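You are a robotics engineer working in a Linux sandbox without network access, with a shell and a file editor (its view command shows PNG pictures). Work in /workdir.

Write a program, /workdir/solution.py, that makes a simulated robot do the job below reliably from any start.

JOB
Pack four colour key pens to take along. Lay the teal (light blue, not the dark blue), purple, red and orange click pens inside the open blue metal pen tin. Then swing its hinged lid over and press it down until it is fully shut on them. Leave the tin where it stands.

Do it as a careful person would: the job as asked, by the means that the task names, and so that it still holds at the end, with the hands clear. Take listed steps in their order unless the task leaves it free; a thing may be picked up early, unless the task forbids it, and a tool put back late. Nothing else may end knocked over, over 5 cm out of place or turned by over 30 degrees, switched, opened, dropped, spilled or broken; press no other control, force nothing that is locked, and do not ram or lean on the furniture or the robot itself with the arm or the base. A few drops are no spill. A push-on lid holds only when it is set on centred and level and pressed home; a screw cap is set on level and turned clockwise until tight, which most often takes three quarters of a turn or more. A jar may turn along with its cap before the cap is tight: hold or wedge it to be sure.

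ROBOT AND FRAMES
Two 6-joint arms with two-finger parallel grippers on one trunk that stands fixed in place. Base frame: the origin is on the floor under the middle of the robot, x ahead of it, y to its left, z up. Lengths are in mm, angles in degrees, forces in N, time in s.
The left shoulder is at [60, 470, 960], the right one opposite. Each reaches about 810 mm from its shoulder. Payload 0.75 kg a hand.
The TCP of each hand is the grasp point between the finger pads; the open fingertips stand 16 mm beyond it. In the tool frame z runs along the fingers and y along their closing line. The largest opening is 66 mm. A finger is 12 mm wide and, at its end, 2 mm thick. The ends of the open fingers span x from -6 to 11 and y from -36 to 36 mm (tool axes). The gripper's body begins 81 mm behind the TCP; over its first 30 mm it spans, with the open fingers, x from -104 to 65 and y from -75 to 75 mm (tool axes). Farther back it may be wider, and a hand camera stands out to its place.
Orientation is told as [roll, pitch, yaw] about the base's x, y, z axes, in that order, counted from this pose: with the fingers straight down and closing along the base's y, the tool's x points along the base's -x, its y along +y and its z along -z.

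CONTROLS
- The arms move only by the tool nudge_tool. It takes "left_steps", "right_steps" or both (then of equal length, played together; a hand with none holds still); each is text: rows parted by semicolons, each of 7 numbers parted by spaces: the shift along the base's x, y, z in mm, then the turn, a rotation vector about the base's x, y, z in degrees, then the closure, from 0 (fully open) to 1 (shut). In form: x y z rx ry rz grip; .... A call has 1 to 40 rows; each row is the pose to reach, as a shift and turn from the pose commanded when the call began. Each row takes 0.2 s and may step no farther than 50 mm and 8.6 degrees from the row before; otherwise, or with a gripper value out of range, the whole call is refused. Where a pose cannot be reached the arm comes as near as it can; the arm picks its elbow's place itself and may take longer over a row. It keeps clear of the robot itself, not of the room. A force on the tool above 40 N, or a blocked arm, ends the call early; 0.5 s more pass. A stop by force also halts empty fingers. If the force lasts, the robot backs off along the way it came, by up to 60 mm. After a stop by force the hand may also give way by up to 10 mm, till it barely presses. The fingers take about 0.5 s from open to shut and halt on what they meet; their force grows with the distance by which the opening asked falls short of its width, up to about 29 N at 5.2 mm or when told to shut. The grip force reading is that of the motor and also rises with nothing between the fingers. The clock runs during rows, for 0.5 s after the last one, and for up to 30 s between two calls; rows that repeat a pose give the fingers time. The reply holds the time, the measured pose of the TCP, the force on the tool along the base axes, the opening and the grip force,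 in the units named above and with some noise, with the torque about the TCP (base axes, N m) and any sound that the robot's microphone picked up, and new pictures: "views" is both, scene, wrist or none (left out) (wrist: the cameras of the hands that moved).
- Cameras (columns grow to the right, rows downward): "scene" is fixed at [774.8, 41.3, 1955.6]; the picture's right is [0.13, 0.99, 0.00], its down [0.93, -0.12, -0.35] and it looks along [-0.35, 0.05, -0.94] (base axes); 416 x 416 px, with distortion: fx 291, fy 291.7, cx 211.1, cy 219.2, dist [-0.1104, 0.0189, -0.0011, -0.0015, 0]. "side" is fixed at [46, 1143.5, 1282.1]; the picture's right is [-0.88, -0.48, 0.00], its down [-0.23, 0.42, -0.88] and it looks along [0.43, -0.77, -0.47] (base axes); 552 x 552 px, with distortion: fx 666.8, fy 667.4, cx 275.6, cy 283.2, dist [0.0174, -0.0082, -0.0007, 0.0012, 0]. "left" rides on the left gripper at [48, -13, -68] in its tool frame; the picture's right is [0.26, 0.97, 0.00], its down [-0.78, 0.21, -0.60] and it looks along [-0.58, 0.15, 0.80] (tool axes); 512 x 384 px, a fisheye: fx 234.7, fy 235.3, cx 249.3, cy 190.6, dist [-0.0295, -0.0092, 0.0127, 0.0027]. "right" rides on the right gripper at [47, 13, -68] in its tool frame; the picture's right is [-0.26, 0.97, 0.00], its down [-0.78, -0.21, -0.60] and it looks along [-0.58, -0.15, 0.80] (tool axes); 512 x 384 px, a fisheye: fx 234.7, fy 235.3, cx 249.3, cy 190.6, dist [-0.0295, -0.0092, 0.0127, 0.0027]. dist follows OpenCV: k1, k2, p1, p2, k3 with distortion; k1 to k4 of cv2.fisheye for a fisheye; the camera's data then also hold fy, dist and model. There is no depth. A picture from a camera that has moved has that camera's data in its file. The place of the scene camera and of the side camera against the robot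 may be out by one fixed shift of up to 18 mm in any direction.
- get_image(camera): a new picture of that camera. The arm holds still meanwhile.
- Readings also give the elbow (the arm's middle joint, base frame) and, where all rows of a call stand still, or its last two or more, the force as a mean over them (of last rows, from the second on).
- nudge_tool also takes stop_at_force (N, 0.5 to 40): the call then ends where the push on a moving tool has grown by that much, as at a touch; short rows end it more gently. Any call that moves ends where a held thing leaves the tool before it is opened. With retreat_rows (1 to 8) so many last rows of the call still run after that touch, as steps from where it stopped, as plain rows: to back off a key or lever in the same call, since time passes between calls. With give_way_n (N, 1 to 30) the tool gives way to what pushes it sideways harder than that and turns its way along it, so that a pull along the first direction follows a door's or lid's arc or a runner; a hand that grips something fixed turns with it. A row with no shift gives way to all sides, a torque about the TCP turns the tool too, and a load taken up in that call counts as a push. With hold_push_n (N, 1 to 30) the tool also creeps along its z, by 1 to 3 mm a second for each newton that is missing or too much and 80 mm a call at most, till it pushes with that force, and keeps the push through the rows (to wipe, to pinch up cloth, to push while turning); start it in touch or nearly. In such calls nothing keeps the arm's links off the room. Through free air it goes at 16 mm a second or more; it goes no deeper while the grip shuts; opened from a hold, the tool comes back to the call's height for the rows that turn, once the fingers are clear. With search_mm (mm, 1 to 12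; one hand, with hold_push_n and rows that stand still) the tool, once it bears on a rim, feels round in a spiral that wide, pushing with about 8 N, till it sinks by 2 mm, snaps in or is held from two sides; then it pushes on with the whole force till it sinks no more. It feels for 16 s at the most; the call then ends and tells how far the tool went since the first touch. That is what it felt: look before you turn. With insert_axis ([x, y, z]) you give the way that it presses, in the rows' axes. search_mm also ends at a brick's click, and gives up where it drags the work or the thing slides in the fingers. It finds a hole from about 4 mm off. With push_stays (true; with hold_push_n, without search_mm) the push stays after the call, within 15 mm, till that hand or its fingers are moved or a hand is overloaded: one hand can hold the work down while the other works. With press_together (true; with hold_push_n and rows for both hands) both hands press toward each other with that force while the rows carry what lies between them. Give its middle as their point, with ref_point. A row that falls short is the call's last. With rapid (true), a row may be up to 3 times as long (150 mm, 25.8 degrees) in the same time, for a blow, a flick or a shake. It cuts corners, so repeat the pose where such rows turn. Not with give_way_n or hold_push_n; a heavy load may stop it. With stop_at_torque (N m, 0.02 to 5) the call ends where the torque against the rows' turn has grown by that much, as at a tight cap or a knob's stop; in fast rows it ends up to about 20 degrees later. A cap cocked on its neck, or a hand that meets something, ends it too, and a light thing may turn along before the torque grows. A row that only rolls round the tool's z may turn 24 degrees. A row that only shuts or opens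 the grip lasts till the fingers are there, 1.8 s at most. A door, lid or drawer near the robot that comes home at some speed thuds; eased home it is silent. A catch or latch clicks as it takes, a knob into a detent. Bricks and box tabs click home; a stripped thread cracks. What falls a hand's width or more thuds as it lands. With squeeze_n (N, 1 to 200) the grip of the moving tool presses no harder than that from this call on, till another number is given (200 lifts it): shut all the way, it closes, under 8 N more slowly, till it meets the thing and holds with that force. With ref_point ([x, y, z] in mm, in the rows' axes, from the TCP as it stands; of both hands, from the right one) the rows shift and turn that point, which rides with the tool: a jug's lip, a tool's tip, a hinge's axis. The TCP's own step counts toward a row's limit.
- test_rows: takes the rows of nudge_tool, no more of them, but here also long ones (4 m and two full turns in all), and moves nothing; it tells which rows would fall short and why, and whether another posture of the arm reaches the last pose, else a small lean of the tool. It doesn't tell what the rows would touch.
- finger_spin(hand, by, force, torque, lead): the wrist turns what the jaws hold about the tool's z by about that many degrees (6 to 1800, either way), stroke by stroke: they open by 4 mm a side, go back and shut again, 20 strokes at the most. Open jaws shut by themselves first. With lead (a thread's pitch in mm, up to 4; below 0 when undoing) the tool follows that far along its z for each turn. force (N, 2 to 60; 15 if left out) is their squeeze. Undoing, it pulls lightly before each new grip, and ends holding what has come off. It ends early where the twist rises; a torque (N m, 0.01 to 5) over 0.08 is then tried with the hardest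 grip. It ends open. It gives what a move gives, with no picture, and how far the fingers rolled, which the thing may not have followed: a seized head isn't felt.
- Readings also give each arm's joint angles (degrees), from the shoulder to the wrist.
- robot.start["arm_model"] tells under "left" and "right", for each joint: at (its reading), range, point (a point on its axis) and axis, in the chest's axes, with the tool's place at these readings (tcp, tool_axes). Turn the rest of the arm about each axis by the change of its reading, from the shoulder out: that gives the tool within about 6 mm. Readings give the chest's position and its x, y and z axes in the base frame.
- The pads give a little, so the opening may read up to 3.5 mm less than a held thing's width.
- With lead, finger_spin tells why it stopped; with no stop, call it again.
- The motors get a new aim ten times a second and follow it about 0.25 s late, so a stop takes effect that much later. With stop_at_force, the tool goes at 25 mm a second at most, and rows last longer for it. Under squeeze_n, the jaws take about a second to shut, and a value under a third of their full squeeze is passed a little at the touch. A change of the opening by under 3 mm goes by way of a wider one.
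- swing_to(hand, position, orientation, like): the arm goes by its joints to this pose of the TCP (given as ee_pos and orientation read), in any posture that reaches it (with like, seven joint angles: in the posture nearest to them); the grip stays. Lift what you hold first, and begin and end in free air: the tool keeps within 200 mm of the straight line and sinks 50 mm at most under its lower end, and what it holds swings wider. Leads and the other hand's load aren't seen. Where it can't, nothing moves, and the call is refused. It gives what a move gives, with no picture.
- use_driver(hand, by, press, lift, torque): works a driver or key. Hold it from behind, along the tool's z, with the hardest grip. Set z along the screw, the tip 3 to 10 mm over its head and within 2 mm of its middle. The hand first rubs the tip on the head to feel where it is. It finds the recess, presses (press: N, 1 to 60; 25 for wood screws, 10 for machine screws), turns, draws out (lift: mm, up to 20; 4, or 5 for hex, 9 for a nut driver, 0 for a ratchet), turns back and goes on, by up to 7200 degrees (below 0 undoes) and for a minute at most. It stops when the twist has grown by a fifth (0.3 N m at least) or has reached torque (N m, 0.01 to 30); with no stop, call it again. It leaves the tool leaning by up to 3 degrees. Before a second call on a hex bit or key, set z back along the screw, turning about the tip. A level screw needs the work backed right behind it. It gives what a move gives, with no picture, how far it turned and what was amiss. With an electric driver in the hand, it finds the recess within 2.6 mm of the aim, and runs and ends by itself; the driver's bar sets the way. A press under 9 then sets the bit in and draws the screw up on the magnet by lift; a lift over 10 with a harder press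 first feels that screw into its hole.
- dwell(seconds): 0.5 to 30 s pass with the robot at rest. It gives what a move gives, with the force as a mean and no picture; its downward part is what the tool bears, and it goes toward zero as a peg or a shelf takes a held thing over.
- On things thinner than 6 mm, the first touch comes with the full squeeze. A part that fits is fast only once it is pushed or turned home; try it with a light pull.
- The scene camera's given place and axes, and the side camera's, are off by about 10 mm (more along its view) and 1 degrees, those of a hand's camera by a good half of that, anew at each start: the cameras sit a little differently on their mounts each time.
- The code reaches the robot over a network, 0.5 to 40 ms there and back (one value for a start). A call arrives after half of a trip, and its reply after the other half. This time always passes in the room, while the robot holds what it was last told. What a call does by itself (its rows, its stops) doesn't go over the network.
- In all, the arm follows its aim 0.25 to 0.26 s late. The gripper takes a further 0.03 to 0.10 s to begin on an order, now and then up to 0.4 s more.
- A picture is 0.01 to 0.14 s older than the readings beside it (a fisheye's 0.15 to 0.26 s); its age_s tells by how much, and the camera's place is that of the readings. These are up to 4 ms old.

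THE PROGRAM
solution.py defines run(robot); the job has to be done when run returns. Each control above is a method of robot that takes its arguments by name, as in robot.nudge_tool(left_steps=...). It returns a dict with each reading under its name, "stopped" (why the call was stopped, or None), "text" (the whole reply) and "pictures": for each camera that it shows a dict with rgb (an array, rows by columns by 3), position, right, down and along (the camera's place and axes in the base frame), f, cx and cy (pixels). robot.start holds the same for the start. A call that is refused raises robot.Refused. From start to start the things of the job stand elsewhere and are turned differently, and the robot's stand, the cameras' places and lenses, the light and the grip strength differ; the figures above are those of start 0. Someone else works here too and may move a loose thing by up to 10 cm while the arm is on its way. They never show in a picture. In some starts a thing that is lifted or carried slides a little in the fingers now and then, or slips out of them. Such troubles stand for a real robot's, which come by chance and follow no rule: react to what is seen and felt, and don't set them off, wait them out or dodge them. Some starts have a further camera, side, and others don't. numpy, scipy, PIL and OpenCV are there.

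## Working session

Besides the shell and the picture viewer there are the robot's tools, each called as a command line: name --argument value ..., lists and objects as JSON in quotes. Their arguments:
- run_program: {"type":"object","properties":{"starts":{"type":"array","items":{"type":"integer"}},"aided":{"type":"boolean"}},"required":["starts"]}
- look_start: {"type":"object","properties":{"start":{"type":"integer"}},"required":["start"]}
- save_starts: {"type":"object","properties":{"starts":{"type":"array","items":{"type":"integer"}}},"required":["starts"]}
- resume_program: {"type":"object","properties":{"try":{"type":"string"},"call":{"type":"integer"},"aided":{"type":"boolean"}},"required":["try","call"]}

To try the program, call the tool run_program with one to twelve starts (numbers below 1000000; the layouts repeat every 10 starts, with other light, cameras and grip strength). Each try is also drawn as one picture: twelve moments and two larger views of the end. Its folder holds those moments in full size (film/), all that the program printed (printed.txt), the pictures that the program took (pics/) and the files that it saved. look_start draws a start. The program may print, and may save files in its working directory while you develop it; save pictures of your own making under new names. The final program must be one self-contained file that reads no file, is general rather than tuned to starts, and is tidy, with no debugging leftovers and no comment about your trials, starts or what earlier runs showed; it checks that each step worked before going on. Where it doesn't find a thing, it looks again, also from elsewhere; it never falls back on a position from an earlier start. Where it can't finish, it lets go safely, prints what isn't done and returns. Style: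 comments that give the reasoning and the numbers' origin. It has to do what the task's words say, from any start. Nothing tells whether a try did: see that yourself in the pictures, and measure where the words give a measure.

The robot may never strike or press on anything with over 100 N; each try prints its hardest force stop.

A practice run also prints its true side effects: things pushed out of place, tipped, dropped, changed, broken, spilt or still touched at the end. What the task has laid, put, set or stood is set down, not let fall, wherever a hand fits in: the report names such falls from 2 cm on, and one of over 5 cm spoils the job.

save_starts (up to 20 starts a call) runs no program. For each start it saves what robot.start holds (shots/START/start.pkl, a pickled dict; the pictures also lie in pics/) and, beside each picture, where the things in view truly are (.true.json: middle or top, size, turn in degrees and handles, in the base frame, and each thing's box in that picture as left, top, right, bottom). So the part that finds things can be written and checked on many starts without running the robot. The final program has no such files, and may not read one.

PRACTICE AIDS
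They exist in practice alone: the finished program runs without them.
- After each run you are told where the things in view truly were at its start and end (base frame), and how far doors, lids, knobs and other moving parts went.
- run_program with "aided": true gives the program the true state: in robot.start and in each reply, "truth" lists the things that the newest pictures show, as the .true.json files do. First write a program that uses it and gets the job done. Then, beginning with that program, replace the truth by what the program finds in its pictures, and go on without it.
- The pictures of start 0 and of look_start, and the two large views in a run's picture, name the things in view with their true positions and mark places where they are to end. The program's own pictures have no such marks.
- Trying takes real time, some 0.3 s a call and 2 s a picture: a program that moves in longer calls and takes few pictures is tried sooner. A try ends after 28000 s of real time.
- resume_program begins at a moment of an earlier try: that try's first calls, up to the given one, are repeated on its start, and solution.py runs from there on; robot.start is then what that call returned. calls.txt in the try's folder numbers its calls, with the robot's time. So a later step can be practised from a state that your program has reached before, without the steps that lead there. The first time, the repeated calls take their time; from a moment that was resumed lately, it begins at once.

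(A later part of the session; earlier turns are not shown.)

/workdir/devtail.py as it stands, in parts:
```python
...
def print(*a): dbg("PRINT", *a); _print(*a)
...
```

View /workdir/runs/028_start305/film.png

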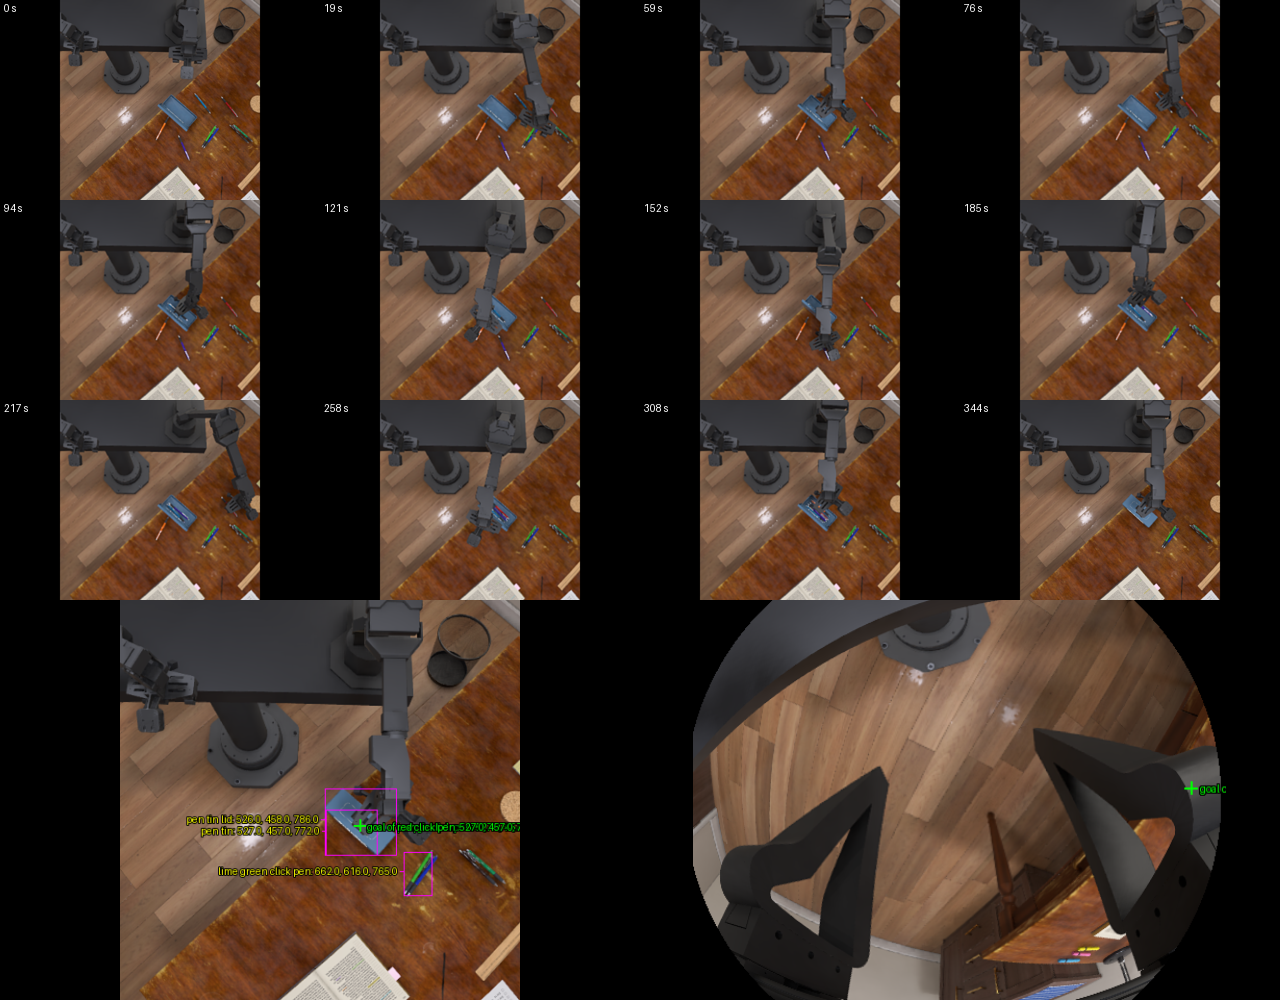

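run_program --starts '[1410,27531,5082,613,90874,4455,777776,31207,8168,120349,64025,3519]'

```text
start 1410: the program ran to its end; ended at 321 s after 199 calls; force stops 0; side effects: none; picture: runs/029_start1410/film.png
truly, at the start (base frame, mm): teal click pen middle [316.0, 693.0, 765.0], turned -134.0 degrees; pen tin top [559.0, 503.0, 764.0], turned 58.0 degrees; purple click pen middle [713.0, 506.0, 765.0], turned -112.0 degrees; orange click pen middle [632.0, 328.0, 765.0], turned -32.0 degrees; red click pen middle [422.0, 556.0, 765.0], turned 166.0 degrees; pen tin lid middle [511.0, 533.0, 821.0], turned to 115.0 degrees (shut 0.0, open 115.0); red pen clip middle [465.0, 546.0, 772.0], turned to -0.0 degrees (shut 0.0, open 9.0); red pen button middle [484.0, 541.0, 765.0], slid to -0.0 (shut 0.0, open 8.0); pen tin middle [559.0, 503.0, 772.0], turned 58.0 degrees; orange pen clip middle [595.0, 352.0, 772.0], turned to -0.0 degrees (shut 0.0, open 9.0); teal pen clip middle [347.0, 725.0, 772.0], turned to -0.0 degrees (shut 0.0, open 9.0); teal pen button middle [360.0, 739.0, 765.0], slid to -0.0 (shut 0.0, open 8.0)
truly, at the end (base frame, mm): teal click pen middle [534.0, 512.0, 769.0], turned -122.0 degrees; pen tin top [562.0, 502.0, 764.0], turned 59.0 degrees; purple click pen middle [547.0, 510.0, 769.0], turned -125.0 degrees; orange click pen middle [582.0, 493.0, 769.0], turned 62.0 degrees; red click pen middle [555.0, 502.0, 769.0], turned -125.0 degrees; pen tin lid middle [563.0, 501.0, 786.0], turned to -0.0 degrees (shut 0.0, open 115.0); red pen clip middle [578.0, 541.0, 776.0], turned to -0.0 degrees (shut 0.0, open 9.0); purple pen clip middle [576.0, 544.0, 775.0], turned to -0.0 degrees (shut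 0.0, open 9.0); teal pen clip middle [564.0, 547.0, 769.0], turned to -0.0 degrees (shut 0.0, open 9.0); pen tin middle [562.0, 502.0, 772.0], turned 59.0 degrees; purple pen button middle [584.0, 562.0, 769.0], slid to -0.0 (shut 0.0, open 8.0); teal pen button middle [568.0, 567.0, 769.0], slid to -0.0 (shut 0.0, open 8.0); lime green click pen middle [663.0, 616.0, 765.0], turned -34.0 degrees; lime green pen button middle [610.0, 651.0, 765.0], slid to -0.0 (shut 0.0, open 8.0); blue pen clip middle [631.0, 650.0, 769.0], turned to -0.0 degrees (shut 0.0, open 9.0); lime green pen clip middle [630.0, 646.0, 765.0], turned to -0.0 degrees (shut 0.0, open 9.0)
truly, parts that move: pen tin lid turns from 0 (shut) to 115 (open) degrees: 115 at the start, -0 to 115 on the way, -0 at the end; red pen clip turns from 0 (shut) to 9 (open) degrees: -0 at the start, -0 to -0 on the way, -0 at the end; red pen button slides from 0 (shut) to 8 (open) mm: -0 at the start, -0 to -0 on the way, -0 at the end; orange pen clip turns from 0 (shut) to 9 (open) degrees: -0 at the start, -0 to -0 on the way, -0 at the end; teal pen clip turns from 0 (shut) to 9 (open) degrees: -0 at the start, -0 to -0 on the way, -0 at the end; teal pen button slides from 0 (shut) to 8 (open) mm: -0 at the start, -0 to -0 on the way, -0 at the end; lime green pen button slides from 0 (shut) to 8 (open) mm: -0 at the start, -0 to -0 on the way, -0 at the end; blue pen clip turns from 0 (shut) to 9 (open) degrees: -0 at the start, -0 to -0 on the way, -0 at the end
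The four pens lie in the tin, and its lid is shut.

start 27531: the program ran to its end; ended at 277 s after 170 calls; force stops 0; side effects: none; picture: runs/029_start27531/film.png
truly, at the start (base frame, mm): teal click pen middle [695.0, -461.0, 765.0], turned -62.0 degrees; pen tin top [506.0, -575.0, 764.0], turned 144.0 degrees; purple click pen middle [439.0, -823.0, 765.0], turned -167.0 degrees; orange click pen middle [362.0, -612.0, 765.0], turned 2.0 degrees; red click pen middle [578.0, -400.0, 765.0], turned 67.0 degrees; pen tin lid middle [472.0, -620.0, 821.0], turned to 115.0 degrees (shut 0.0, open 115.0); orange pen clip middle [317.0, -613.0, 772.0], turned to -0.0 degrees (shut 0.0, open 9.0); orange pen button middle [298.0, -613.0, 765.0], slid to -0.0 (shut 0.0, open 8.0); pen tin middle [506.0, -575.0, 772.0], turned 144.0 degrees; red pen clip middle [561.0, -441.0, 772.0], turned to -0.0 degrees (shut 0.0, open 9.0); teal pen clip middle [674.0, -421.0, 772.0], turned to -0.0 degrees (shut 0.0, open 9.0); blue pen clip middle [579.0, -701.0, 769.0], turned to -0.0 degrees (shut 0.0, open 9.0); lime green click pen middle [545.0, -733.0, 765.0], turned -124.0 degrees; blue click pen middle [557.0, -741.0, 765.0], turned -127.0 degrees; purple pen clip middle [483.0, -814.0, 772.0], turned to -0.0 degrees (shut 0.0, open 9.0)
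truly, at the end (base frame, mm): teal click pen middle [492.0, -599.0, 769.0], turned -37.0 degrees; pen tin top [508.0, -574.0, 764.0], turned 143.0 degrees; purple click pen middle [493.0, -587.0, 769.0], turned 143.0 degrees; orange click pen middle [521.0, -556.0, 769.0], turned -38.0 degrees; red click pen middle [505.0, -580.0, 769.0], turned -34.0 degrees; pen tin lid middle [509.0, -573.0, 786.0], turned to -0.0 degrees (shut 0.0, open 115.0); purple pen clip middle [526.0, -617.0, 775.0], turned to -0.0 degrees (shut 0.0, open 9.0); pen tin middle [508.0, -574.0, 772.0], turned 143.0 degrees; teal pen clip middle [456.0, -572.0, 776.0], turned to -0.0 degrees (shut 0.0, open 9.0); orange pen clip middle [490.0, -524.0, 766.0], turned to -0.0 degrees (shut 0.0, open 9.0); orange pen button middle [470.0, -517.0, 769.0], slid to -0.0 (shut 0.0, open 8.0); blue pen clip middle [579.0, -701.0, 769.0], turned to -0.0 degrees (shut 0.0, open 9.0); lime green pen clip middle [576.0, -700.0, 765.0], turned to -0.0 degrees (shut 0.0, open 9.0); lime green click pen middle [545.0, -733.0, 765.0], turned -124.0 degrees; blue click pen middle [557.0, -741.0, 765.0], turned -127.0 degrees; green pen clip middle [702.0, -689.0, 769.0], turned to -0.0 degrees (shut 0.0, open 9.0)
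truly, parts that move: pen tin lid turns from 0 (shut) to 115 (open) degrees: 115 at the start, -0 to 115 on the way, -0 at the end; orange pen clip turns from 0 (shut) to 9 (open) degrees: -0 at the start, -0 to -0 on the way, -0 at the end; orange pen button slides from 0 (shut) to 8 (open) mm: -0 at the start, -0 to -0 on the way, -0 at the end; red pen clip turns from 0 (shut) to 9 (open) degrees: -0 at the start, -0 to -0 on the way, -0 at the end; teal pen clip turns from 0 (shut) to 9 (open) degrees: -0 at the start, -0 to -0 on the way, -0 at the end; blue pen clip turns from 0 (shut) to 9 (open) degrees: -0 at the start, -0 to -0 on the way, -0 at the end; purple pen clip turns from 0 (shut) to 9 (open) degrees: -0 at the start, -0 to -0 on the way, -0 at the end; green pen clip turns from 0 (shut) to 9 (open) degrees: -0 at the start, -0 to -0 on the way, -0 at the end
The four pens lie in the tin, and its lid is shut.

start 5082: the program ran to its end; ended at 286 s after 171 calls; force stops 0; side effects: none; picture: runs/029_start5082/film.png
truly, at the start (base frame, mm): teal click pen middle [598.0, -462.0, 765.0], turned 113.0 degrees; pen tin top [422.0, -527.0, 764.0], turned 22.0 degrees; purple click pen middle [343.0, -862.0, 765.0], turned 19.0 degrees; orange click pen middle [340.0, -710.0, 765.0], turned -47.0 degrees; red click pen middle [718.0, -377.0, 765.0], turned -174.0 degrees; pen tin lid middle [401.0, -475.0, 821.0], turned to 115.0 degrees (shut 0.0, open 115.0); pen tin middle [422.0, -527.0, 772.0], turned 22.0 degrees; orange pen clip middle [309.0, -678.0, 772.0], turned to -0.0 degrees (shut 0.0, open 9.0); teal pen clip middle [616.0, -503.0, 772.0], turned to -0.0 degrees (shut 0.0, open 9.0); teal pen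 button middle [623.0, -521.0, 765.0], slid to -0.0 (shut 0.0, open 8.0)
truly, at the end (base frame, mm): teal click pen middle [407.0, -499.0, 769.0], turned -157.0 degrees; pen tin top [422.0, -525.0, 764.0], turned 23.0 degrees; purple click pen middle [418.0, -508.0, 769.0], turned 20.0 degrees; orange click pen middle [424.0, -525.0, 769.0], turned 24.0 degrees; red click pen middle [426.0, -547.0, 769.0], turned -159.0 degrees; pen tin lid middle [422.0, -526.0, 786.0], turned to -0.0 degrees (shut 0.0, open 115.0); orange pen clip middle [383.0, -543.0, 777.0], turned to -0.0 degrees (shut 0.0, open 9.0); pen tin middle [422.0, -525.0, 772.0], turned 23.0 degrees; red pen clip middle [470.0, -537.0, 766.0], turned to -0.0 degrees (shut 0.0, open 9.0); red pen button middle [485.0, -524.0, 769.0], slid to -0.0 (shut 0.0, open 8.0); teal pen clip middle [451.0, -488.0, 769.0], turned to -0.0 degrees (shut 0.0, open 9.0); teal pen button middle [466.0, -474.0, 769.0], slid to -0.0 (shut 0.0, open 8.0); blue pen clip middle [579.0, -701.0, 769.0], turned to -0.0 degrees (shut 0.0, open 9.0); lime green click pen middle [545.0, -733.0, 765.0], turned -124.0 degrees; blue click pen middle [557.0, -741.0, 765.0], turned -127.0 degrees; brown pen button middle [672.0, -675.0, 765.0], slid to -0.0 (shut 0.0, open 8.0)
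truly, parts that move: pen tin lid turns from 0 (shut) to 115 (open) degrees: 115 at the start, -0 to 115 on the way, -0 at the end; orange pen clip turns from 0 (shut) to 9 (open) degrees: -0 at the start, -0 to -0 on the way, -0 at the end; teal pen clip turns from 0 (shut) to 9 (open) degrees: -0 at the start, -0 to -0 on the way, -0 at the end; teal pen button slides from 0 (shut) to 8 (open) mm: -0 at the start, -0 to -0 on the way, -0 at the end; blue pen clip turns from 0 (shut) to 9 (open) degrees: -0 at the start, -0 to -0 on the way, -0 at the end; brown pen button slides from 0 (shut) to 8 (open) mm: -0 at the start, -0 to -0 on the way, -0 at the end; green pen clip turns from 0 (shut) to 9 (open) degrees: -0 at the start, -0 to -0 on the way, -0 at the end; red pen clip turns from 0 (shut) to 9 (open) degrees: -0 at the start, -0 to -0 on the way, -0 at the end
The four pens lie in the tin, and its lid is shut.

start 613: the program ran to its end; ended at 285 s after 172 calls; force stops 0; side effects: none; picture: runs/029_start613/film.png
truly, at the start (base frame, mm): teal click pen middle [301.0, 931.0, 765.0], turned 138.0 degrees; pen tin top [477.0, 540.0, 764.0], turned 46.0 degrees; purple click pen middle [701.0, 586.0, 765.0], turned 54.0 degrees; orange click pen middle [619.0, 416.0, 765.0], turned 11.0 degrees; red click pen middle [436.0, 815.0, 765.0], turned -11.0 degrees; pen tin lid middle [437.0, 580.0, 821.0], turned to 115.0 degrees (shut 0.0, open 115.0); pen tin middle [477.0, 540.0, 772.0], turned 46.0 degrees; orange pen clip middle [575.0, 407.0, 772.0], turned to -0.0 degrees (shut 0.0, open 9.0); purple pen clip middle [675.0, 550.0, 772.0], turned to -0.0 degrees (shut 0.0, open 9.0)
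truly, at the end (base frame, mm): teal click pen middle [455.0, 561.0, 769.0], turned 47.0 degrees; pen tin top [474.0, 542.0, 764.0], turned 45.0 degrees; purple click pen middle [459.0, 550.0, 769.0], turned -133.0 degrees; orange click pen middle [485.0, 535.0, 769.0], turned 45.0 degrees; red click pen middle [471.0, 549.0, 769.0], turned 48.0 degrees; pen tin lid middle [475.0, 541.0, 786.0], turned to -0.0 degrees (shut 0.0, open 115.0); purple pen clip middle [486.0, 586.0, 775.0], turned to -0.0 degrees (shut 0.0, open 9.0); orange pen clip middle [453.0, 504.0, 777.0], turned to -0.0 degrees (shut 0.0, open 9.0); pen tin middle [474.0, 542.0, 772.0], turned 45.0 degrees; red pen clip middle [437.0, 520.0, 774.0], turned to -0.0 degrees (shut 0.0, open 9.0); lime green click pen middle [592.0, 686.0, 765.0], turned -34.0 degrees; blue pen clip middle [560.0, 720.0, 769.0], turned to -0.0 degrees (shut 0.0, open 9.0); lime green pen clip middle [559.0, 717.0, 765.0], turned to -0.0 degrees (shut 0.0, open 9.0); blue click pen middle [599.0, 698.0, 765.0], turned -37.0 degrees; green pen clip middle [547.0, 843.0, 769.0], turned to -0.0 degrees (shut 0.0, open 9.0); brown click pen middle [578.0, 860.0, 765.0], turned 47.0 degrees
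truly, parts that move: pen tin lid turns from 0 (shut) to 115 (open) degrees: 115 at the start, -0 to 115 on the way, -0 at the end; orange pen clip turns from 0 (shut) to 9 (open) degrees: -0 at the start, -0 to -0 on the way, -0 at the end; purple pen clip turns from 0 (shut) to 9 (open) degrees: -0 at the start, -0 to -0 on the way, -0 at the end; red pen clip turns from 0 (shut) to 9 (open) degrees: -0 at the start, -0 to -0 on the way, -0 at the end; green pen clip turns from 0 (shut) to 9 (open) degrees: -0 at the start, -0 to -0 on the way, -0 at the end; right table drawer slides from 0 (shut) to 300 (open) mm: 0 at the start, 0 to 0 on the way, 0 at the end; teal pen clip turns from 0 (shut) to 9 (open) degrees: -0 at the start, -0 to -0 on the way, -0 at the end; blue pen clip turns from 0 (shut) to 9 (open) degrees: -0 at the start, -0 to -0 on the way, -0 at the end
The four pens lie in the tin, and its lid is shut.

start 90874: the program ran to its end; ended at 287 s after 170 calls; force stops 0; side effects: none; picture: runs/029_start90874/film.png
truly, at the start (base frame, mm): teal click pen middle [699.0, -452.0, 765.0], turned -117.0 degrees; pen tin top [421.0, -562.0, 764.0], turned 126.0 degrees; purple click pen middle [415.0, -861.0, 765.0], turned -172.0 degrees; orange click pen middle [236.0, -674.0, 765.0], turned 20.0 degrees; red click pen middle [614.0, -584.0, 765.0], turned 19.0 degrees; pen tin lid middle [375.0, -595.0, 821.0], turned to 115.0 degrees (shut 0.0, open 115.0); pen tin middle [421.0, -562.0, 772.0], turned 126.0 degrees; orange pen clip middle [194.0, -689.0, 772.0], turned to -0.0 degrees (shut 0.0, open 9.0); red pen clip middle [571.0, -598.0, 772.0], turned to -0.0 degrees (shut 0.0, open 9.0)
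truly, at the end (base frame, mm): teal click pen middle [398.0, -580.0, 769.0], turned -54.0 degrees; pen tin top [421.0, -562.0, 764.0], turned 126.0 degrees; purple click pen middle [406.0, -568.0, 769.0], turned 126.0 degrees; orange click pen middle [442.0, -549.0, 769.0], turned -54.0 degrees; red click pen middle [427.0, -562.0, 769.0], turned -54.0 degrees; pen tin lid middle [422.0, -561.0, 786.0], turned to -0.0 degrees (shut 0.0, open 115.0); purple pen clip middle [427.0, -609.0, 769.0], turned to -0.0 degrees (shut 0.0, open 9.0); pen tin middle [421.0, -562.0, 772.0], turned 126.0 degrees; red pen clip middle [406.0, -522.0, 766.0], turned to -0.0 degrees (shut 0.0, open 9.0); orange pen clip middle [421.0, -509.0, 766.0], turned to -0.0 degrees (shut 0.0, open 9.0); orange pen button middle [404.0, -498.0, 769.0], slid to -0.0 (shut 0.0, open 8.0); blue pen clip middle [579.0, -701.0, 769.0], turned to -0.0 degrees (shut 0.0, open 9.0); lime green click pen middle [545.0, -733.0, 765.0], turned -124.0 degrees; blue click pen middle [557.0, -741.0, 765.0], turned -127.0 degrees; green pen clip middle [702.0, -689.0, 769.0], turned to -0.0 degrees (shut 0.0, open 9.0); brown click pen middle [719.0, -719.0, 765.0], turned -43.0 degrees
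truly, parts that move: pen tin lid turns from 0 (shut) to 115 (open) degrees: 115 at the start, -0 to 115 on the way, -0 at the end; orange pen clip turns from 0 (shut) to 9 (open) degrees: -0 at the start, -0 to -0 on the way, -0 at the end; red pen clip turns from 0 (shut) to 9 (open) degrees: -0 at the start, -0 to -0 on the way, -0 at the end; blue pen clip turns from 0 (shut) to 9 (open) degrees: -0 at the start, -0 to -0 on the way, -0 at the end; purple pen clip turns from 0 (shut) to 9 (open) degrees: -0 at the start, -0 to -0 on the way, -0 at the end; green pen clip turns from 0 (shut) to 9 (open) degrees: -0 at the start, -0 to -0 on the way, -0 at the end; orange pen button slides from 0 (shut) to 8 (open) mm: -0 at the start, -0 to -0 on the way, -0 at the end; tabbed bible pages turns from 0 (shut) to 180 (open) degrees: -0 at the start, -0 to -0 on the way, -0 at the end
The four pens lie in the tin, and its lid is shut.

start 4455: the program ran to its end; ended at 331 s after 196 calls; force stops 0; side effects: none; picture: runs/029_start4455/film.png
truly, at the start (base frame, mm): teal click pen middle [483.0, 588.0, 765.0], turned 38.0 degrees; pen tin top [526.0, 457.0, 764.0], turned -131.0 degrees; purple click pen middle [719.0, 480.0, 765.0], turned -155.0 degrees; orange click pen middle [618.0, 368.0, 765.0], turned 153.0 degrees; red click pen middle [491.0, 735.0, 765.0], turned -142.0 degrees; pen tin lid middle [569.0, 420.0, 821.0], turned to 115.0 degrees (shut 0.0, open 115.0); pen tin middle [526.0, 457.0, 772.0], turned -131.0 degrees; teal pen clip middle [448.0, 561.0, 772.0], turned to -0.0 degrees (shut 0.0, open 9.0); orange pen clip middle [657.0, 348.0, 772.0], turned to -0.0 degrees (shut 0.0, open 9.0)
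truly, at the end (base frame, mm): teal click pen middle [547.0, 439.0, 769.0], turned 50.0 degrees; pen tin top [525.0, 458.0, 764.0], turned -130.0 degrees; purple click pen middle [535.0, 440.0, 769.0], turned -130.0 degrees; orange click pen middle [524.0, 455.0, 769.0], turned 52.0 degrees; red click pen middle [506.0, 462.0, 769.0], turned -129.0 degrees; pen tin lid middle [524.0, 459.0, 786.0], turned to -0.0 degrees (shut 0.0, open 115.0); purple pen clip middle [568.0, 471.0, 774.0], turned to -0.0 degrees (shut 0.0, open 9.0); orange pen clip middle [497.0, 420.0, 777.0], turned to -0.0 degrees (shut 0.0, open 9.0); pen tin middle [525.0, 458.0, 772.0], turned -130.0 degrees; lime green click pen middle [663.0, 616.0, 765.0], turned -34.0 degrees; blue pen clip middle [631.0, 650.0, 769.0], turned to -0.0 degrees (shut 0.0, open 9.0); blue click pen middle [670.0, 628.0, 765.0], turned -37.0 degrees; green pen clip middle [618.0, 773.0, 769.0], turned to -0.0 degrees (shut 0.0, open 9.0); brown click pen middle [649.0, 789.0, 765.0], turned 47.0 degrees; green click pen middle [643.0, 811.0, 765.0], turned 49.0 degrees; right table drawer middle [820.0, 353.0, 670.0], slid to 0.0 (shut 0.0, open 300.0)
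truly, parts that move: pen tin lid turns from 0 (shut) to 115 (open) degrees: 115 at the start, -0 to 115 on the way, -0 at the end; teal pen clip turns from 0 (shut) to 9 (open) degrees: -0 at the start, -0 to -0 on the way, -0 at the end; orange pen clip turns from 0 (shut) to 9 (open) degrees: -0 at the start, -0 to -0 on the way, -0 at the end; blue pen clip turns from 0 (shut) to 9 (open) degrees: -0 at the start, -0 to -0 on the way, -0 at the end; purple pen clip turns from 0 (shut) to 9 (open) degrees: -0 at the start, -0 to -0 on the way, -0 at the end; red pen clip turns from 0 (shut) to 9 (open) degrees: -0 at the start, -0 to -0 on the way, -0 at the end; green pen clip turns from 0 (shut) to 9 (open) degrees: -0 at the start, -0 to -0 on the way, -0 at the end; left table drawer slides from 0 (shut) to 300 (open) mm: 0 at the start, 0 to 0 on the way, 0 at the end
The four pens lie in the tin, and its lid is shut.

start 777776: the program ran to its end; ended at 293 s after 174 calls; force stops 0; side effects: none; picture: runs/029_start777776/film.png
truly, at the start (base frame, mm): teal click pen middle [732.0, -457.0, 765.0], turned -39.0 degrees; pen tin top [510.0, -540.0, 764.0], turned 172.0 degrees; purple click pen middle [368.0, -779.0, 765.0], turned 153.0 degrees; orange click pen middle [374.0, -647.0, 765.0], turned -90.0 degrees; red click pen middle [635.0, -331.0, 765.0], turned 149.0 degrees; pen tin lid middle [502.0, -595.0, 821.0], turned to 115.0 degrees (shut 0.0, open 115.0); orange pen clip middle [374.0, -603.0, 772.0], turned to -0.0 degrees (shut 0.0, open 9.0); pen tin middle [510.0, -540.0, 772.0], turned 172.0 degrees
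truly, at the end (base frame, mm): teal click pen middle [505.0, -576.0, 769.0], turned 175.0 degrees; pen tin top [509.0, -549.0, 764.0], turned 174.0 degrees; purple click pen middle [503.0, -560.0, 769.0], turned 175.0 degrees; orange click pen middle [502.0, -541.0, 769.0], turned 178.0 degrees; red click pen middle [507.0, -522.0, 769.0], turned 172.0 degrees; pen tin lid middle [509.0, -548.0, 786.0], turned to -0.0 degrees (shut 0.0, open 115.0); teal pen clip middle [549.0, -587.0, 769.0], turned to -0.0 degrees (shut 0.0, open 9.0); pen tin middle [509.0, -549.0, 772.0], turned 174.0 degrees; purple pen clip middle [548.0, -558.0, 766.0], turned to -0.0 degrees (shut 0.0, open 9.0); purple pen button middle [567.0, -566.0, 769.0], slid to -0.0 (shut 0.0, open 8.0); orange pen clip middle [547.0, -536.0, 766.0], turned to -0.0 degrees (shut 0.0, open 9.0); red pen button middle [571.0, -531.0, 769.0], slid to -0.0 (shut 0.0, open 8.0); red pen clip middle [553.0, -522.0, 766.0], turned to -0.0 degrees (shut 0.0, open 9.0); lime green click pen middle [616.0, -663.0, 765.0], turned -124.0 degrees; lime green pen button middle [651.0, -610.0, 765.0], slid to -0.0 (shut 0.0, open 8.0); blue pen clip middle [650.0, -631.0, 769.0], turned to -0.0 degrees (shut 0.0, open 9.0)
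truly, parts that move: pen tin lid turns from 0 (shut) to 115 (open) degrees: 115 at the start, -0 to 115 on the way, -0 at the end; orange pen clip turns from 0 (shut) to 9 (open) degrees: -0 at the start, -0 to -0 on the way, -0 at the end; lime green pen button slides from 0 (shut) to 8 (open) mm: -0 at the start, -0 to -0 on the way, -0 at the end; blue pen clip turns from 0 (shut) to 9 (open) degrees: -0 at the start, -0 to -0 on the way, -0 at the end; lime green pen clip turns from 0 (shut) to 9 (open) degrees: -0 at the start, -0 to -0 on the way, -0 at the end; teal pen clip turns from 0 (shut) to 9 (open) degrees: -0 at the start, -0 to -0 on the way, -0 at the end; red pen clip turns from 0 (shut) to 9 (open) degrees: -0 at the start, -0 to -0 on the way, -0 at the end; brown pen button slides from 0 (shut) to 8 (open) mm: -0 at the start, -0 to -0 on the way, -0 at the end
The four pens lie in the tin, and its lid is shut.

start 31207: the program ran to its end; ended at 299 s after 176 calls; force stops 0; side effects: none; picture: runs/029_start31207/film.png
truly, at the start (base frame, mm): teal click pen middle [421.0, 811.0, 765.0], turned -177.0 degrees; pen tin top [496.0, 526.0, 764.0], turned 139.0 degrees; purple click pen middle [713.0, 579.0, 765.0], turned -16.0 degrees; orange click pen middle [673.0, 365.0, 765.0], turned -155.0 degrees; red click pen middle [278.0, 657.0, 765.0], turned -26.0 degrees; pen tin lid middle [460.0, 484.0, 821.0], turned to 115.0 degrees (shut 0.0, open 115.0); pen tin middle [496.0, 526.0, 772.0], turned 139.0 degrees; red pen clip middle [238.0, 676.0, 772.0], turned to -0.0 degrees (shut 0.0, open 9.0); lime green click pen middle [592.0, 686.0, 765.0], turned -34.0 degrees; blue pen clip middle [560.0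, 720.0, 769.0], turned to -0.0 degrees (shut 0.0, open 9.0); lime green pen clip middle [559.0, 717.0, 765.0], turned to -0.0 degrees (shut 0.0, open 9.0)
truly, at the end (base frame, mm): teal click pen middle [472.0, 505.0, 769.0], turned 139.0 degrees; pen tin top [495.0, 524.0, 764.0], turned 139.0 degrees; purple click pen middle [482.0, 511.0, 769.0], turned 139.0 degrees; orange click pen middle [502.0, 526.0, 769.0], turned -41.0 degrees; red click pen middle [491.0, 518.0, 769.0], turned -43.0 degrees; pen tin lid middle [496.0, 525.0, 786.0], turned to -0.0 degrees (shut 0.0, open 115.0); purple pen clip middle [513.0, 479.0, 775.0], turned to -0.0 degrees (shut 0.0, open 9.0); teal pen clip middle [504.0, 474.0, 776.0], turned to -0.0 degrees (shut 0.0, open 9.0); pen tin middle [495.0, 524.0, 772.0], turned 139.0 degrees; orange pen clip middle [464.0, 551.0, 774.0], turned to -0.0 degrees (shut 0.0, open 9.0); red pen clip middle [453.0, 544.0, 773.0], turned to -0.0 degrees (shut 0.0, open 9.0); teal pen button middle [521.0, 464.0, 769.0], slid to -0.0 (shut 0.0, open 8.0); orange pen button middle [453.0, 568.0, 769.0], slid to -0.0 (shut 0.0, open 8.0); lime green click pen middle [592.0, 686.0, 765.0], turned -34.0 degrees; blue click pen middle [599.0, 698.0, 765.0], turned -37.0 degrees; lime green pen clip middle [559.0, 717.0, 765.0], turned to -0.0 degrees (shut 0.0, open 9.0)
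truly, parts that move: pen tin lid turns from 0 (shut) to 115 (open) degrees: 115 at the start, -0 to 115 on the way, -0 at the end; red pen clip turns from 0 (shut) to 9 (open) degrees: -0 at the start, -0 to -0 on the way, -0 at the end; blue pen clip turns from 0 (shut) to 9 (open) degrees: -0 at the start, -0 to -0 on the way, -0 at the end; lime green pen clip turns from 0 (shut) to 9 (open) degrees: -0 at the start, -0 to -0 on the way, -0 at the end; purple pen clip turns from 0 (shut) to 9 (open) degrees: -0 at the start, -0 to -0 on the way, -0 at the end; orange pen clip turns from 0 (shut) to 9 (open) degrees: -0 at the start, -0 to -0 on the way, -0 at the end; orange pen button slides from 0 (shut) to 8 (open) mm: -0 at the start, -0 to -0 on the way, -0 at the end; teal pen clip turns from 0 (shut) to 9 (open) degrees: -0 at the start, -0 to -0 on the way, -0 at the end
The four pens lie in the tin, and its lid is shut.

start 8168: the program ran to its end; ended at 286 s after 169 calls; force stops 0; side effects: none; picture: runs/029_start8168/film.png
truly, at the start (base frame, mm): teal click pen middle [395.0, 751.0, 765.0], turned 126.0 degrees; pen tin top [462.0, 544.0, 764.0], turned -139.0 degrees; purple click pen middle [695.0, 463.0, 765.0], turned -31.0 degrees; orange click pen middle [681.0, 364.0, 765.0], turned 104.0 degrees; red click pen middle [289.0, 717.0, 765.0], turned 120.0 degrees; pen tin lid middle [499.0, 502.0, 821.0], turned to 115.0 degrees (shut 0.0, open 115.0); pen tin middle [462.0, 544.0, 772.0], turned -139.0 degrees; red pen clip middle [311.0, 678.0, 772.0], turned to -0.0 degrees (shut 0.0, open 9.0); teal pen button middle [433.0, 700.0, 765.0], slid to -0.0 (shut 0.0, open 8.0); teal pen clip middle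 [422.0, 715.0, 772.0], turned to -0.0 degrees (shut 0.0, open 9.0)
truly, at the end (base frame, mm): teal click pen middle [482.0, 522.0, 769.0], turned 41.0 degrees; pen tin top [463.0, 544.0, 764.0], turned -139.0 degrees; purple click pen middle [476.0, 530.0, 769.0], turned 41.0 degrees; orange click pen middle [448.0, 554.0, 769.0], turned -138.0 degrees; red click pen middle [471.0, 541.0, 769.0], turned 42.0 degrees; pen tin lid middle [462.0, 545.0, 786.0], turned to -0.0 degrees (shut 0.0, open 115.0); pen tin middle [463.0, 544.0, 772.0], turned -139.0 degrees; orange pen clip middle [476.0, 589.0, 766.0], turned to -0.0 degrees (shut 0.0, open 9.0); orange pen button middle [495.0, 597.0, 769.0], slid to -0.0 (shut 0.0, open 8.0); red pen clip middle [442.0, 507.0, 773.0], turned to -0.0 degrees (shut 0.0, open 9.0); purple pen clip middle [445.0, 498.0, 775.0], turned to -0.0 degrees (shut 0.0, open 9.0); teal pen clip middle [450.0, 490.0, 776.0], turned to -0.0 degrees (shut 0.0, open 9.0); purple pen button middle [429.0, 488.0, 769.0], slid to -0.0 (shut 0.0, open 8.0); teal pen button middle [434.0, 479.0, 769.0], slid to -0.0 (shut 0.0, open 8.0); lime green click pen middle [592.0, 686.0, 765.0], turned -34.0 degrees; blue pen clip middle [560.0, 720.0, 769.0], turned to -0.0 degrees (shut 0.0, open 9.0)
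truly, parts that move: pen tin lid turns from 0 (shut) to 115 (open) degrees: 115 at the start, -0 to 115 on the way, -0 at the end; red pen clip turns from 0 (shut) to 9 (open) degrees: -0 at the start, -0 to -0 on the way, -0 at the end; teal pen button slides from 0 (shut) to 8 (open) mm: -0 at the start, -0 to -0 on the way, -0 at the end; teal pen clip turns from 0 (shut) to 9 (open) degrees: -0 at the start, -0 to -0 on the way, -0 at the end; purple pen button slides from 0 (shut) to 8 (open) mm: -0 at the start, -0 to -0 on the way, -0 at the end; blue pen clip turns from 0 (shut) to 9 (open) degrees: -0 at the start, -0 to -0 on the way, -0 at the end; lime green pen clip turns from 0 (shut) to 9 (open) degrees: -0 at the start, -0 to -0 on the way, -0 at the end; purple pen clip turns from 0 (shut) to 9 (open) degrees: -0 at the start, -0 to -0 on the way, -0 at the end
The four pens lie in the tin, and its lid is shut.

start 120349: the program ran to its end; ended at 311 s after 179 calls; force stops 0; side effects: none; picture: runs/029_start120349/film.png
truly, at the start (base frame, mm): teal click pen middle [709.0, -536.0, 765.0], turned -157.0 degrees; pen tin top [495.0, -636.0, 764.0], turned 45.0 degrees; purple click pen middle [315.0, -774.0, 765.0], turned 43.0 degrees; orange click pen middle [369.0, -862.0, 765.0], turned 26.0 degrees; red click pen middle [503.0, -496.0, 765.0], turned 53.0 degrees; pen tin lid middle [455.0, -597.0, 821.0], turned to 115.0 degrees (shut 0.0, open 115.0); red pen clip middle [476.0, -532.0, 772.0], turned to -0.0 degrees (shut 0.0, open 9.0); pen tin middle [495.0, -636.0, 772.0], turned 45.0 degrees
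truly, at the end (base frame, mm): teal click pen middle [488.0, -624.0, 769.0], turned 45.0 degrees; pen tin top [504.0, -644.0, 764.0], turned 46.0 degrees; purple click pen middle [498.0, -642.0, 769.0], turned -135.0 degrees; orange click pen middle [515.0, -653.0, 769.0], turned 47.0 degrees; red click pen middle [493.0, -633.0, 769.0], turned -135.0 degrees; pen tin lid middle [505.0, -645.0, 786.0], turned to -0.0 degrees (shut 0.0, open 115.0); pen tin middle [504.0, -644.0, 772.0], turned 46.0 degrees; blue pen clip middle [579.0, -701.0, 769.0], turned to -0.0 degrees (shut 0.0, open 9.0); lime green pen clip middle [576.0, -700.0, 765.0], turned to -0.0 degrees (shut 0.0, open 9.0); lime green click pen middle [545.0, -733.0, 765.0], turned -124.0 degrees; blue click pen middle [557.0, -741.0, 765.0], turned -127.0 degrees; brown click pen middle [719.0, -719.0, 765.0], turned -43.0 degrees; green click pen middle [740.0, -713.0, 765.0], turned -41.0 degrees; coaster middle [841.0, -544.0, 763.0], turned -135.0 degrees; left table drawer middle [749.0, -424.0, 670.0], slid to 0.0 (shut 0.0, open 300.0); ruler middle [822.0, -892.0, 761.0], turned -136.0 degrees
truly, parts that move: pen tin lid turns from 0 (shut) to 115 (open) degrees: 115 at the start, -0 to 115 on the way, -0 at the end; red pen clip turns from 0 (shut) to 9 (open) degrees: -0 at the start, -0 to -0 on the way, -0 at the end; purple pen clip turns from 0 (shut) to 9 (open) degrees: -0 at the start, -0 to -0 on the way, -0 at the end; teal pen clip turns from 0 (shut) to 9 (open) degrees: -0 at the start, -0 to -0 on the way, -0 at the end; orange pen clip turns from 0 (shut) to 9 (open) degrees: -0 at the start, -0 to -0 on the way, -0 at the end; blue pen clip turns from 0 (shut) to 9 (open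) degrees: -0 at the start, -0 to -0 on the way, -0 at the end; tabbed bible pages turns from 0 (shut) to 180 (open) degrees: -0 at the start, -0 to -0 on the way, -0 at the end; bible cover turns from 180 (shut) to 0 (open) degrees: 0 at the start, 0 to 0 on the way, 0 at the end
The four pens lie in the tin, and its lid is shut.

start 64025: the program ran to its end; ended at 333 s after 195 calls; force stops 0; side effects: none; picture: runs/029_start64025/film.png
truly, at the start (base frame, mm): teal click pen middle [483.0, 588.0, 765.0], turned 38.0 degrees; pen tin top [526.0, 457.0, 764.0], turned -131.0 degrees; purple click pen middle [719.0, 480.0, 765.0], turned -155.0 degrees; orange click pen middle [618.0, 368.0, 765.0], turned 153.0 degrees; red click pen middle [491.0, 735.0, 765.0], turned -142.0 degrees; pen tin lid middle [569.0, 420.0, 821.0], turned to 115.0 degrees (shut 0.0, open 115.0); pen tin middle [526.0, 457.0, 772.0], turned -131.0 degrees; teal pen clip middle [448.0, 561.0, 772.0], turned to -0.0 degrees (shut 0.0, open 9.0); orange pen clip middle [657.0, 348.0, 772.0], turned to -0.0 degrees (shut 0.0, open 9.0); orange pen button middle [675.0, 339.0, 765.0], slid to -0.0 (shut 0.0, open 8.0); lime green pen clip middle [630.0, 646.0, 765.0], turned to -0.0 degrees (shut 0.0, open 9.0); blue pen clip middle [631.0, 650.0, 769.0], turned to -0.0 degrees (shut 0.0, open 9.0); lime green click pen middle [663.0, 616.0, 765.0], turned -34.0 degrees; blue click pen middle [670.0, 628.0, 765.0], turned -37.0 degrees; red pen clip middle [526.0, 762.0, 772.0], turned to -0.0 degrees (shut 0.0, open 9.0); purple pen clip middle [759.0, 499.0, 772.0], turned to -0.0 degrees (shut 0.0, open 9.0)
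truly, at the end (base frame, mm): teal click pen middle [549.0, 437.0, 769.0], turned 49.0 degrees; pen tin top [527.0, 457.0, 764.0], turned -131.0 degrees; purple click pen middle [502.0, 470.0, 769.0], turned -130.0 degrees; orange click pen middle [528.0, 457.0, 769.0], turned 51.0 degrees; red click pen middle [535.0, 441.0, 769.0], turned -132.0 degrees; pen tin lid middle [526.0, 457.0, 786.0], turned to -0.0 degrees (shut 0.0, open 115.0); red pen clip middle [569.0, 470.0, 773.0], turned to -0.0 degrees (shut 0.0, open 9.0); pen tin middle [527.0, 457.0, 772.0], turned -131.0 degrees; teal pen clip middle [517.0, 406.0, 775.0], turned to -0.0 degrees (shut 0.0, open 9.0); purple pen clip middle [536.0, 500.0, 766.0], turned to -0.0 degrees (shut 0.0, open 9.0); orange pen clip middle [505.0, 418.0, 770.0], turned to -0.0 degrees (shut 0.0, open 9.0); purple pen button middle [543.0, 519.0, 769.0], slid to -0.0 (shut 0.0, open 8.0); red pen button middle [578.0, 488.0, 769.0], slid to -0.0 (shut 0.0, open 8.0); orange pen button middle [487.0, 408.0, 769.0], slid to -0.0 (shut 0.0, open 8.0); lime green click pen middle [663.0, 616.0, 765.0], turned -34.0 degrees; lime green pen clip middle [630.0, 646.0, 765.0], turned to -0.0 degrees (shut 0.0, open 9.0)
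truly, parts that move: pen tin lid turns from 0 (shut) to 115 (open) degrees: 115 at the start, -0 to 115 on the way, -0 at the end; teal pen clip turns from 0 (shut) to 9 (open) degrees: -0 at the start, -0 to -0 on the way, -0 at the end; orange pen clip turns from 0 (shut) to 9 (open) degrees: -0 at the start, -0 to -0 on the way, -0 at the end; orange pen button slides from 0 (shut) to 8 (open) mm: -0 at the start, -0 to -0 on the way, -0 at the end; lime green pen clip turns from 0 (shut) to 9 (open) degrees: -0 at the start, -0 to -0 on the way, -0 at the end; blue pen clip turns from 0 (shut) to 9 (open) degrees: -0 at the start, -0 to -0 on the way, -0 at the end; red pen clip turns from 0 (shut) to 9 (open) degrees: -0 at the start, -0 to -0 on the way, -0 at the end; purple pen clip turns from 0 (shut) to 9 (open) degrees: -0 at the start, -0 to -0 on the way, -0 at the end
The four pens lie in the tin, and its lid is shut.

start 3519: the program ran to its end; ended at 319 s after 186 calls; force stops 0; side effects: none; picture: runs/029_start3519/film.png
truly, at the start (base frame, mm): teal click pen middle [709.0, -536.0, 765.0], turned -157.0 degrees; pen tin top [495.0, -636.0, 764.0], turned 45.0 degrees; purple click pen middle [315.0, -774.0, 765.0], turned 43.0 degrees; orange click pen middle [369.0, -862.0, 765.0], turned 26.0 degrees; red click pen middle [503.0, -496.0, 765.0], turned 53.0 degrees; pen tin lid middle [455.0, -597.0, 821.0], turned to 115.0 degrees (shut 0.0, open 115.0); red pen clip middle [476.0, -532.0, 772.0], turned to -0.0 degrees (shut 0.0, open 9.0); red pen button middle [464.0, -548.0, 765.0], slid to -0.0 (shut 0.0, open 8.0); pen tin middle [495.0, -636.0, 772.0], turned 45.0 degrees
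truly, at the end (base frame, mm): teal click pen middle [484.0, -621.0, 769.0], turned 45.0 degrees; pen tin top [501.0, -643.0, 764.0], turned 44.0 degrees; purple click pen middle [508.0, -654.0, 769.0], turned -136.0 degrees; orange click pen middle [491.0, -629.0, 769.0], turned 45.0 degrees; red click pen middle [522.0, -660.0, 769.0], turned -136.0 degrees; pen tin lid middle [502.0, -644.0, 786.0], turned to -0.0 degrees (shut 0.0, open 115.0); purple pen clip middle [544.0, -628.0, 766.0], turned to -0.0 degrees (shut 0.0, open 9.0); purple pen button middle [553.0, -610.0, 769.0], slid to -0.0 (shut 0.0, open 8.0); red pen clip middle [558.0, -633.0, 766.0], turned to -0.0 degrees (shut 0.0, open 9.0); red pen button middle [568.0, -615.0, 769.0], slid to -0.0 (shut 0.0, open 8.0); pen tin middle [501.0, -643.0, 772.0], turned 44.0 degrees; orange pen clip middle [460.0, -660.0, 777.0], turned to -0.0 degrees (shut 0.0, open 9.0); teal pen clip middle [453.0, -653.0, 777.0], turned to -0.0 degrees (shut 0.0, open 9.0); blue pen clip middle [579.0, -701.0, 769.0], turned to -0.0 degrees (shut 0.0, open 9.0); lime green pen clip middle [576.0, -700.0, 765.0], turned to -0.0 degrees (shut 0.0, open 9.0); orange pen button middle [447.0, -674.0, 769.0], slid to -0.0 (shut 0.0, open 8.0)
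truly, parts that move: pen tin lid turns from 0 (shut) to 115 (open) degrees: 115 at the start, -0 to 115 on the way, -0 at the end; red pen clip turns from 0 (shut) to 9 (open) degrees: -0 at the start, -0 to -0 on the way, -0 at the end; red pen button slides from 0 (shut) to 8 (open) mm: -0 at the start, -0 to -0 on the way, -0 at the end; blue pen clip turns from 0 (shut) to 9 (open) degrees: -0 at the start, -0 to -0 on the way, -0 at the end; lime green pen clip turns from 0 (shut) to 9 (open) degrees: -0 at the start, -0 to -0 on the way, -0 at the end; brown pen button slides from 0 (shut) to 8 (open) mm: -0 at the start, -0 to -0 on the way, -0 at the end; green pen clip turns from 0 (shut) to 9 (open) degrees: -0 at the start, -0 to -0 on the way, -0 at the end; purple pen clip turns from 0 (shut) to 9 (open) degrees: -0 at the start, -0 to -0 on the way, -0 at the end
The four pens lie in the tin, and its lid is shut.
```

```bash
cd /workdir && md5sum solution.py runs/028_start300/solution.py runs/029_start3519/solution.py && python3 - <<'EOF'
import numpy as np
# start: tin before, tin after, teal, purple, orange, red (x, y, yaw) as reported
D={300:[(559,503,58),(561,502,59),(537,511,-126),(552,506,-127),(570,504,56),(576,490,-123)],
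301:[(506,-575,144),(506,-578,144),(487,-600,-36),(492,-588,142),(508,-576,-37),(523,-562,-34)],
302:[(422,-527,22),(426,-531,21),(414,-504,-159),(424,-527,17),(433,-544,23),(413,-518,-160)],
303:[(476,540,46),(476,541,46),(456,560,45),(459,549,-135),(487,534,46),(473,548,45)],
304:[(421,-562,126),(423,-561,126),(397,-574,126),(407,-568,129),(422,-565,-53),(434,-557,-52)],
305:[(526,457,-131),(527,457,-131),(548,438,49),(535,442,-134),(514,465,49),(526,451,-132)],
306:[(510,-539,172),(510,-541,173),(498,-567,175),(502,-557,175),(505,-527,173),(503,-547,175)],
307:[(496,526,139),(495,524,140),(471,506,140),(480,512,140),(502,543,139),(490,517,-40)],
308:[(462,544,-139),(462,545,-139),(485,526,40),(473,530,41),(443,560,-138),(469,543,38)],
309:[(495,-636,45),(500,-641,45),(484,-620,46),(490,-634,-134),(499,-639,46),(508,-646,-135)],
1410:[(559,503,58),(562,502,59),(534,512,-122),(547,510,-125),(582,493,62),(555,502,-125)],
27531:[(506,-575,144),(508,-574,143),(492,-599,-37),(493,-587,143),(521,-556,-38),(505,-580,-34)],
5082:[(422,-527,22),(422,-525,23),(407,-499,-157),(418,-508,20),(424,-525,24),(426,-547,-159)],
613:[(477,540,46),(474,542,45),(455,561,47),(459,550,-133),(485,535,45),(471,549,48)],
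90874:[(421,-562,126),(421,-562,126),(398,-580,-54),(406,-568,126),(442,-549,-54),(427,-562,-54)],
4455:[(526,457,-131),(525,458,-130),(547,439,50),(535,440,-130),(524,455,52),(506,462,-129)],
777776:[(510,-540,172),(509,-549,174),(505,-576,175),(503,-560,175),(502,-541,178),(507,-522,172)],
31207:[(496,526,139),(495,524,139),(472,505,139),(482,511,139),(502,526,-41),(491,518,-43)],
8168:[(462,544,-139),(463,544,-139),(482,522,41),(476,530,41),(448,554,-138),(471,541,42)],
120349:[(495,-636,45),(504,-644,46),(488,-624,45),(498,-642,-135),(515,-653,47),(493,-633,-135)],
64025:[(526,457,-131),(527,457,-131),(549,437,49),(502,470,-130),(528,457,51),(535,441,-132)],
3519:[(495,-636,45),(501,-643,44),(484,-621,45),(508,-654,-136),(491,-629,45),(522,-660,-136)]}
mx=np.zeros(4)
for s,(a,b,*pens) in D.items():
    t=np.radians(b[2]);R=np.array([[np.cos(t),np.sin(t)],[-np.sin(t),np.cos(t)]])
    E=np.array([R@(np.array(p[:2])-b[:2]+k*72.5*np.array([np.cos(np.radians(p[2])),np.sin(np.radians(p[2]))])) for p in pens for k in(1,-1)])
    mx=np.maximum(mx,[np.hypot(a[0]-b[0],a[1]-b[1]),abs(a[2]-b[2]),*abs(E).max(0)])
print(len(D),'max tin shift, turn, pen end |x| (wall 92.5), |y| (wall 35):',mx.round(1))
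EOF
```

```text
f52f21f0a1f900df76c0c41dfbbac62e  solution.py
f52f21f0a1f900df76c0c41dfbbac62e  runs/028_start300/solution.py
f52f21f0a1f900df76c0c41dfbbac62e  runs/029_start3519/solution.py
22 max tin shift, turn, pen end |x| (wall 92.5), |y| (wall 35): [12.   2.  81.6 31.5]
```

View /workdir/runs/029_start1410/film.png

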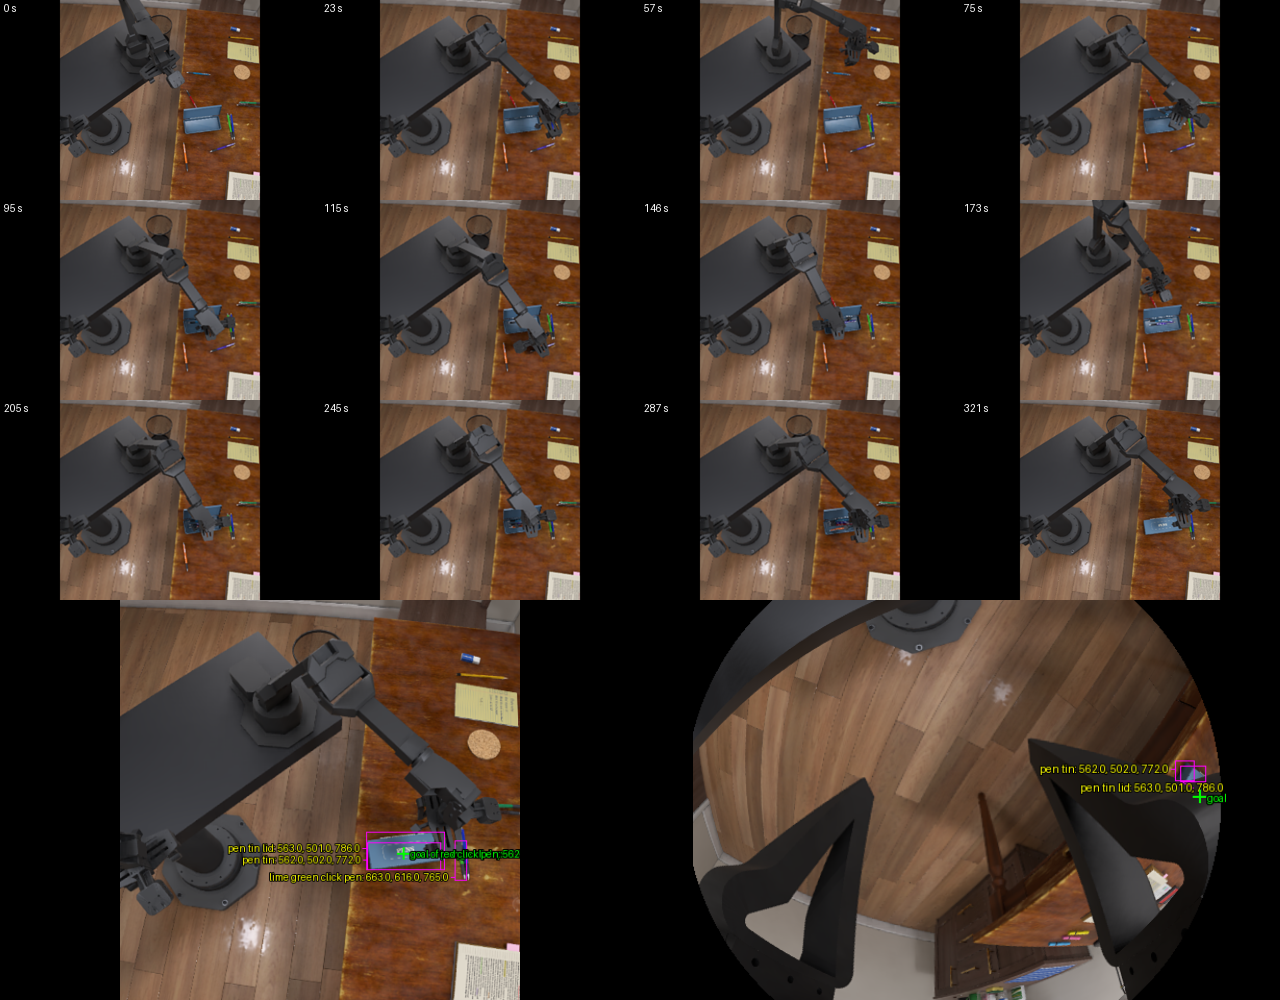

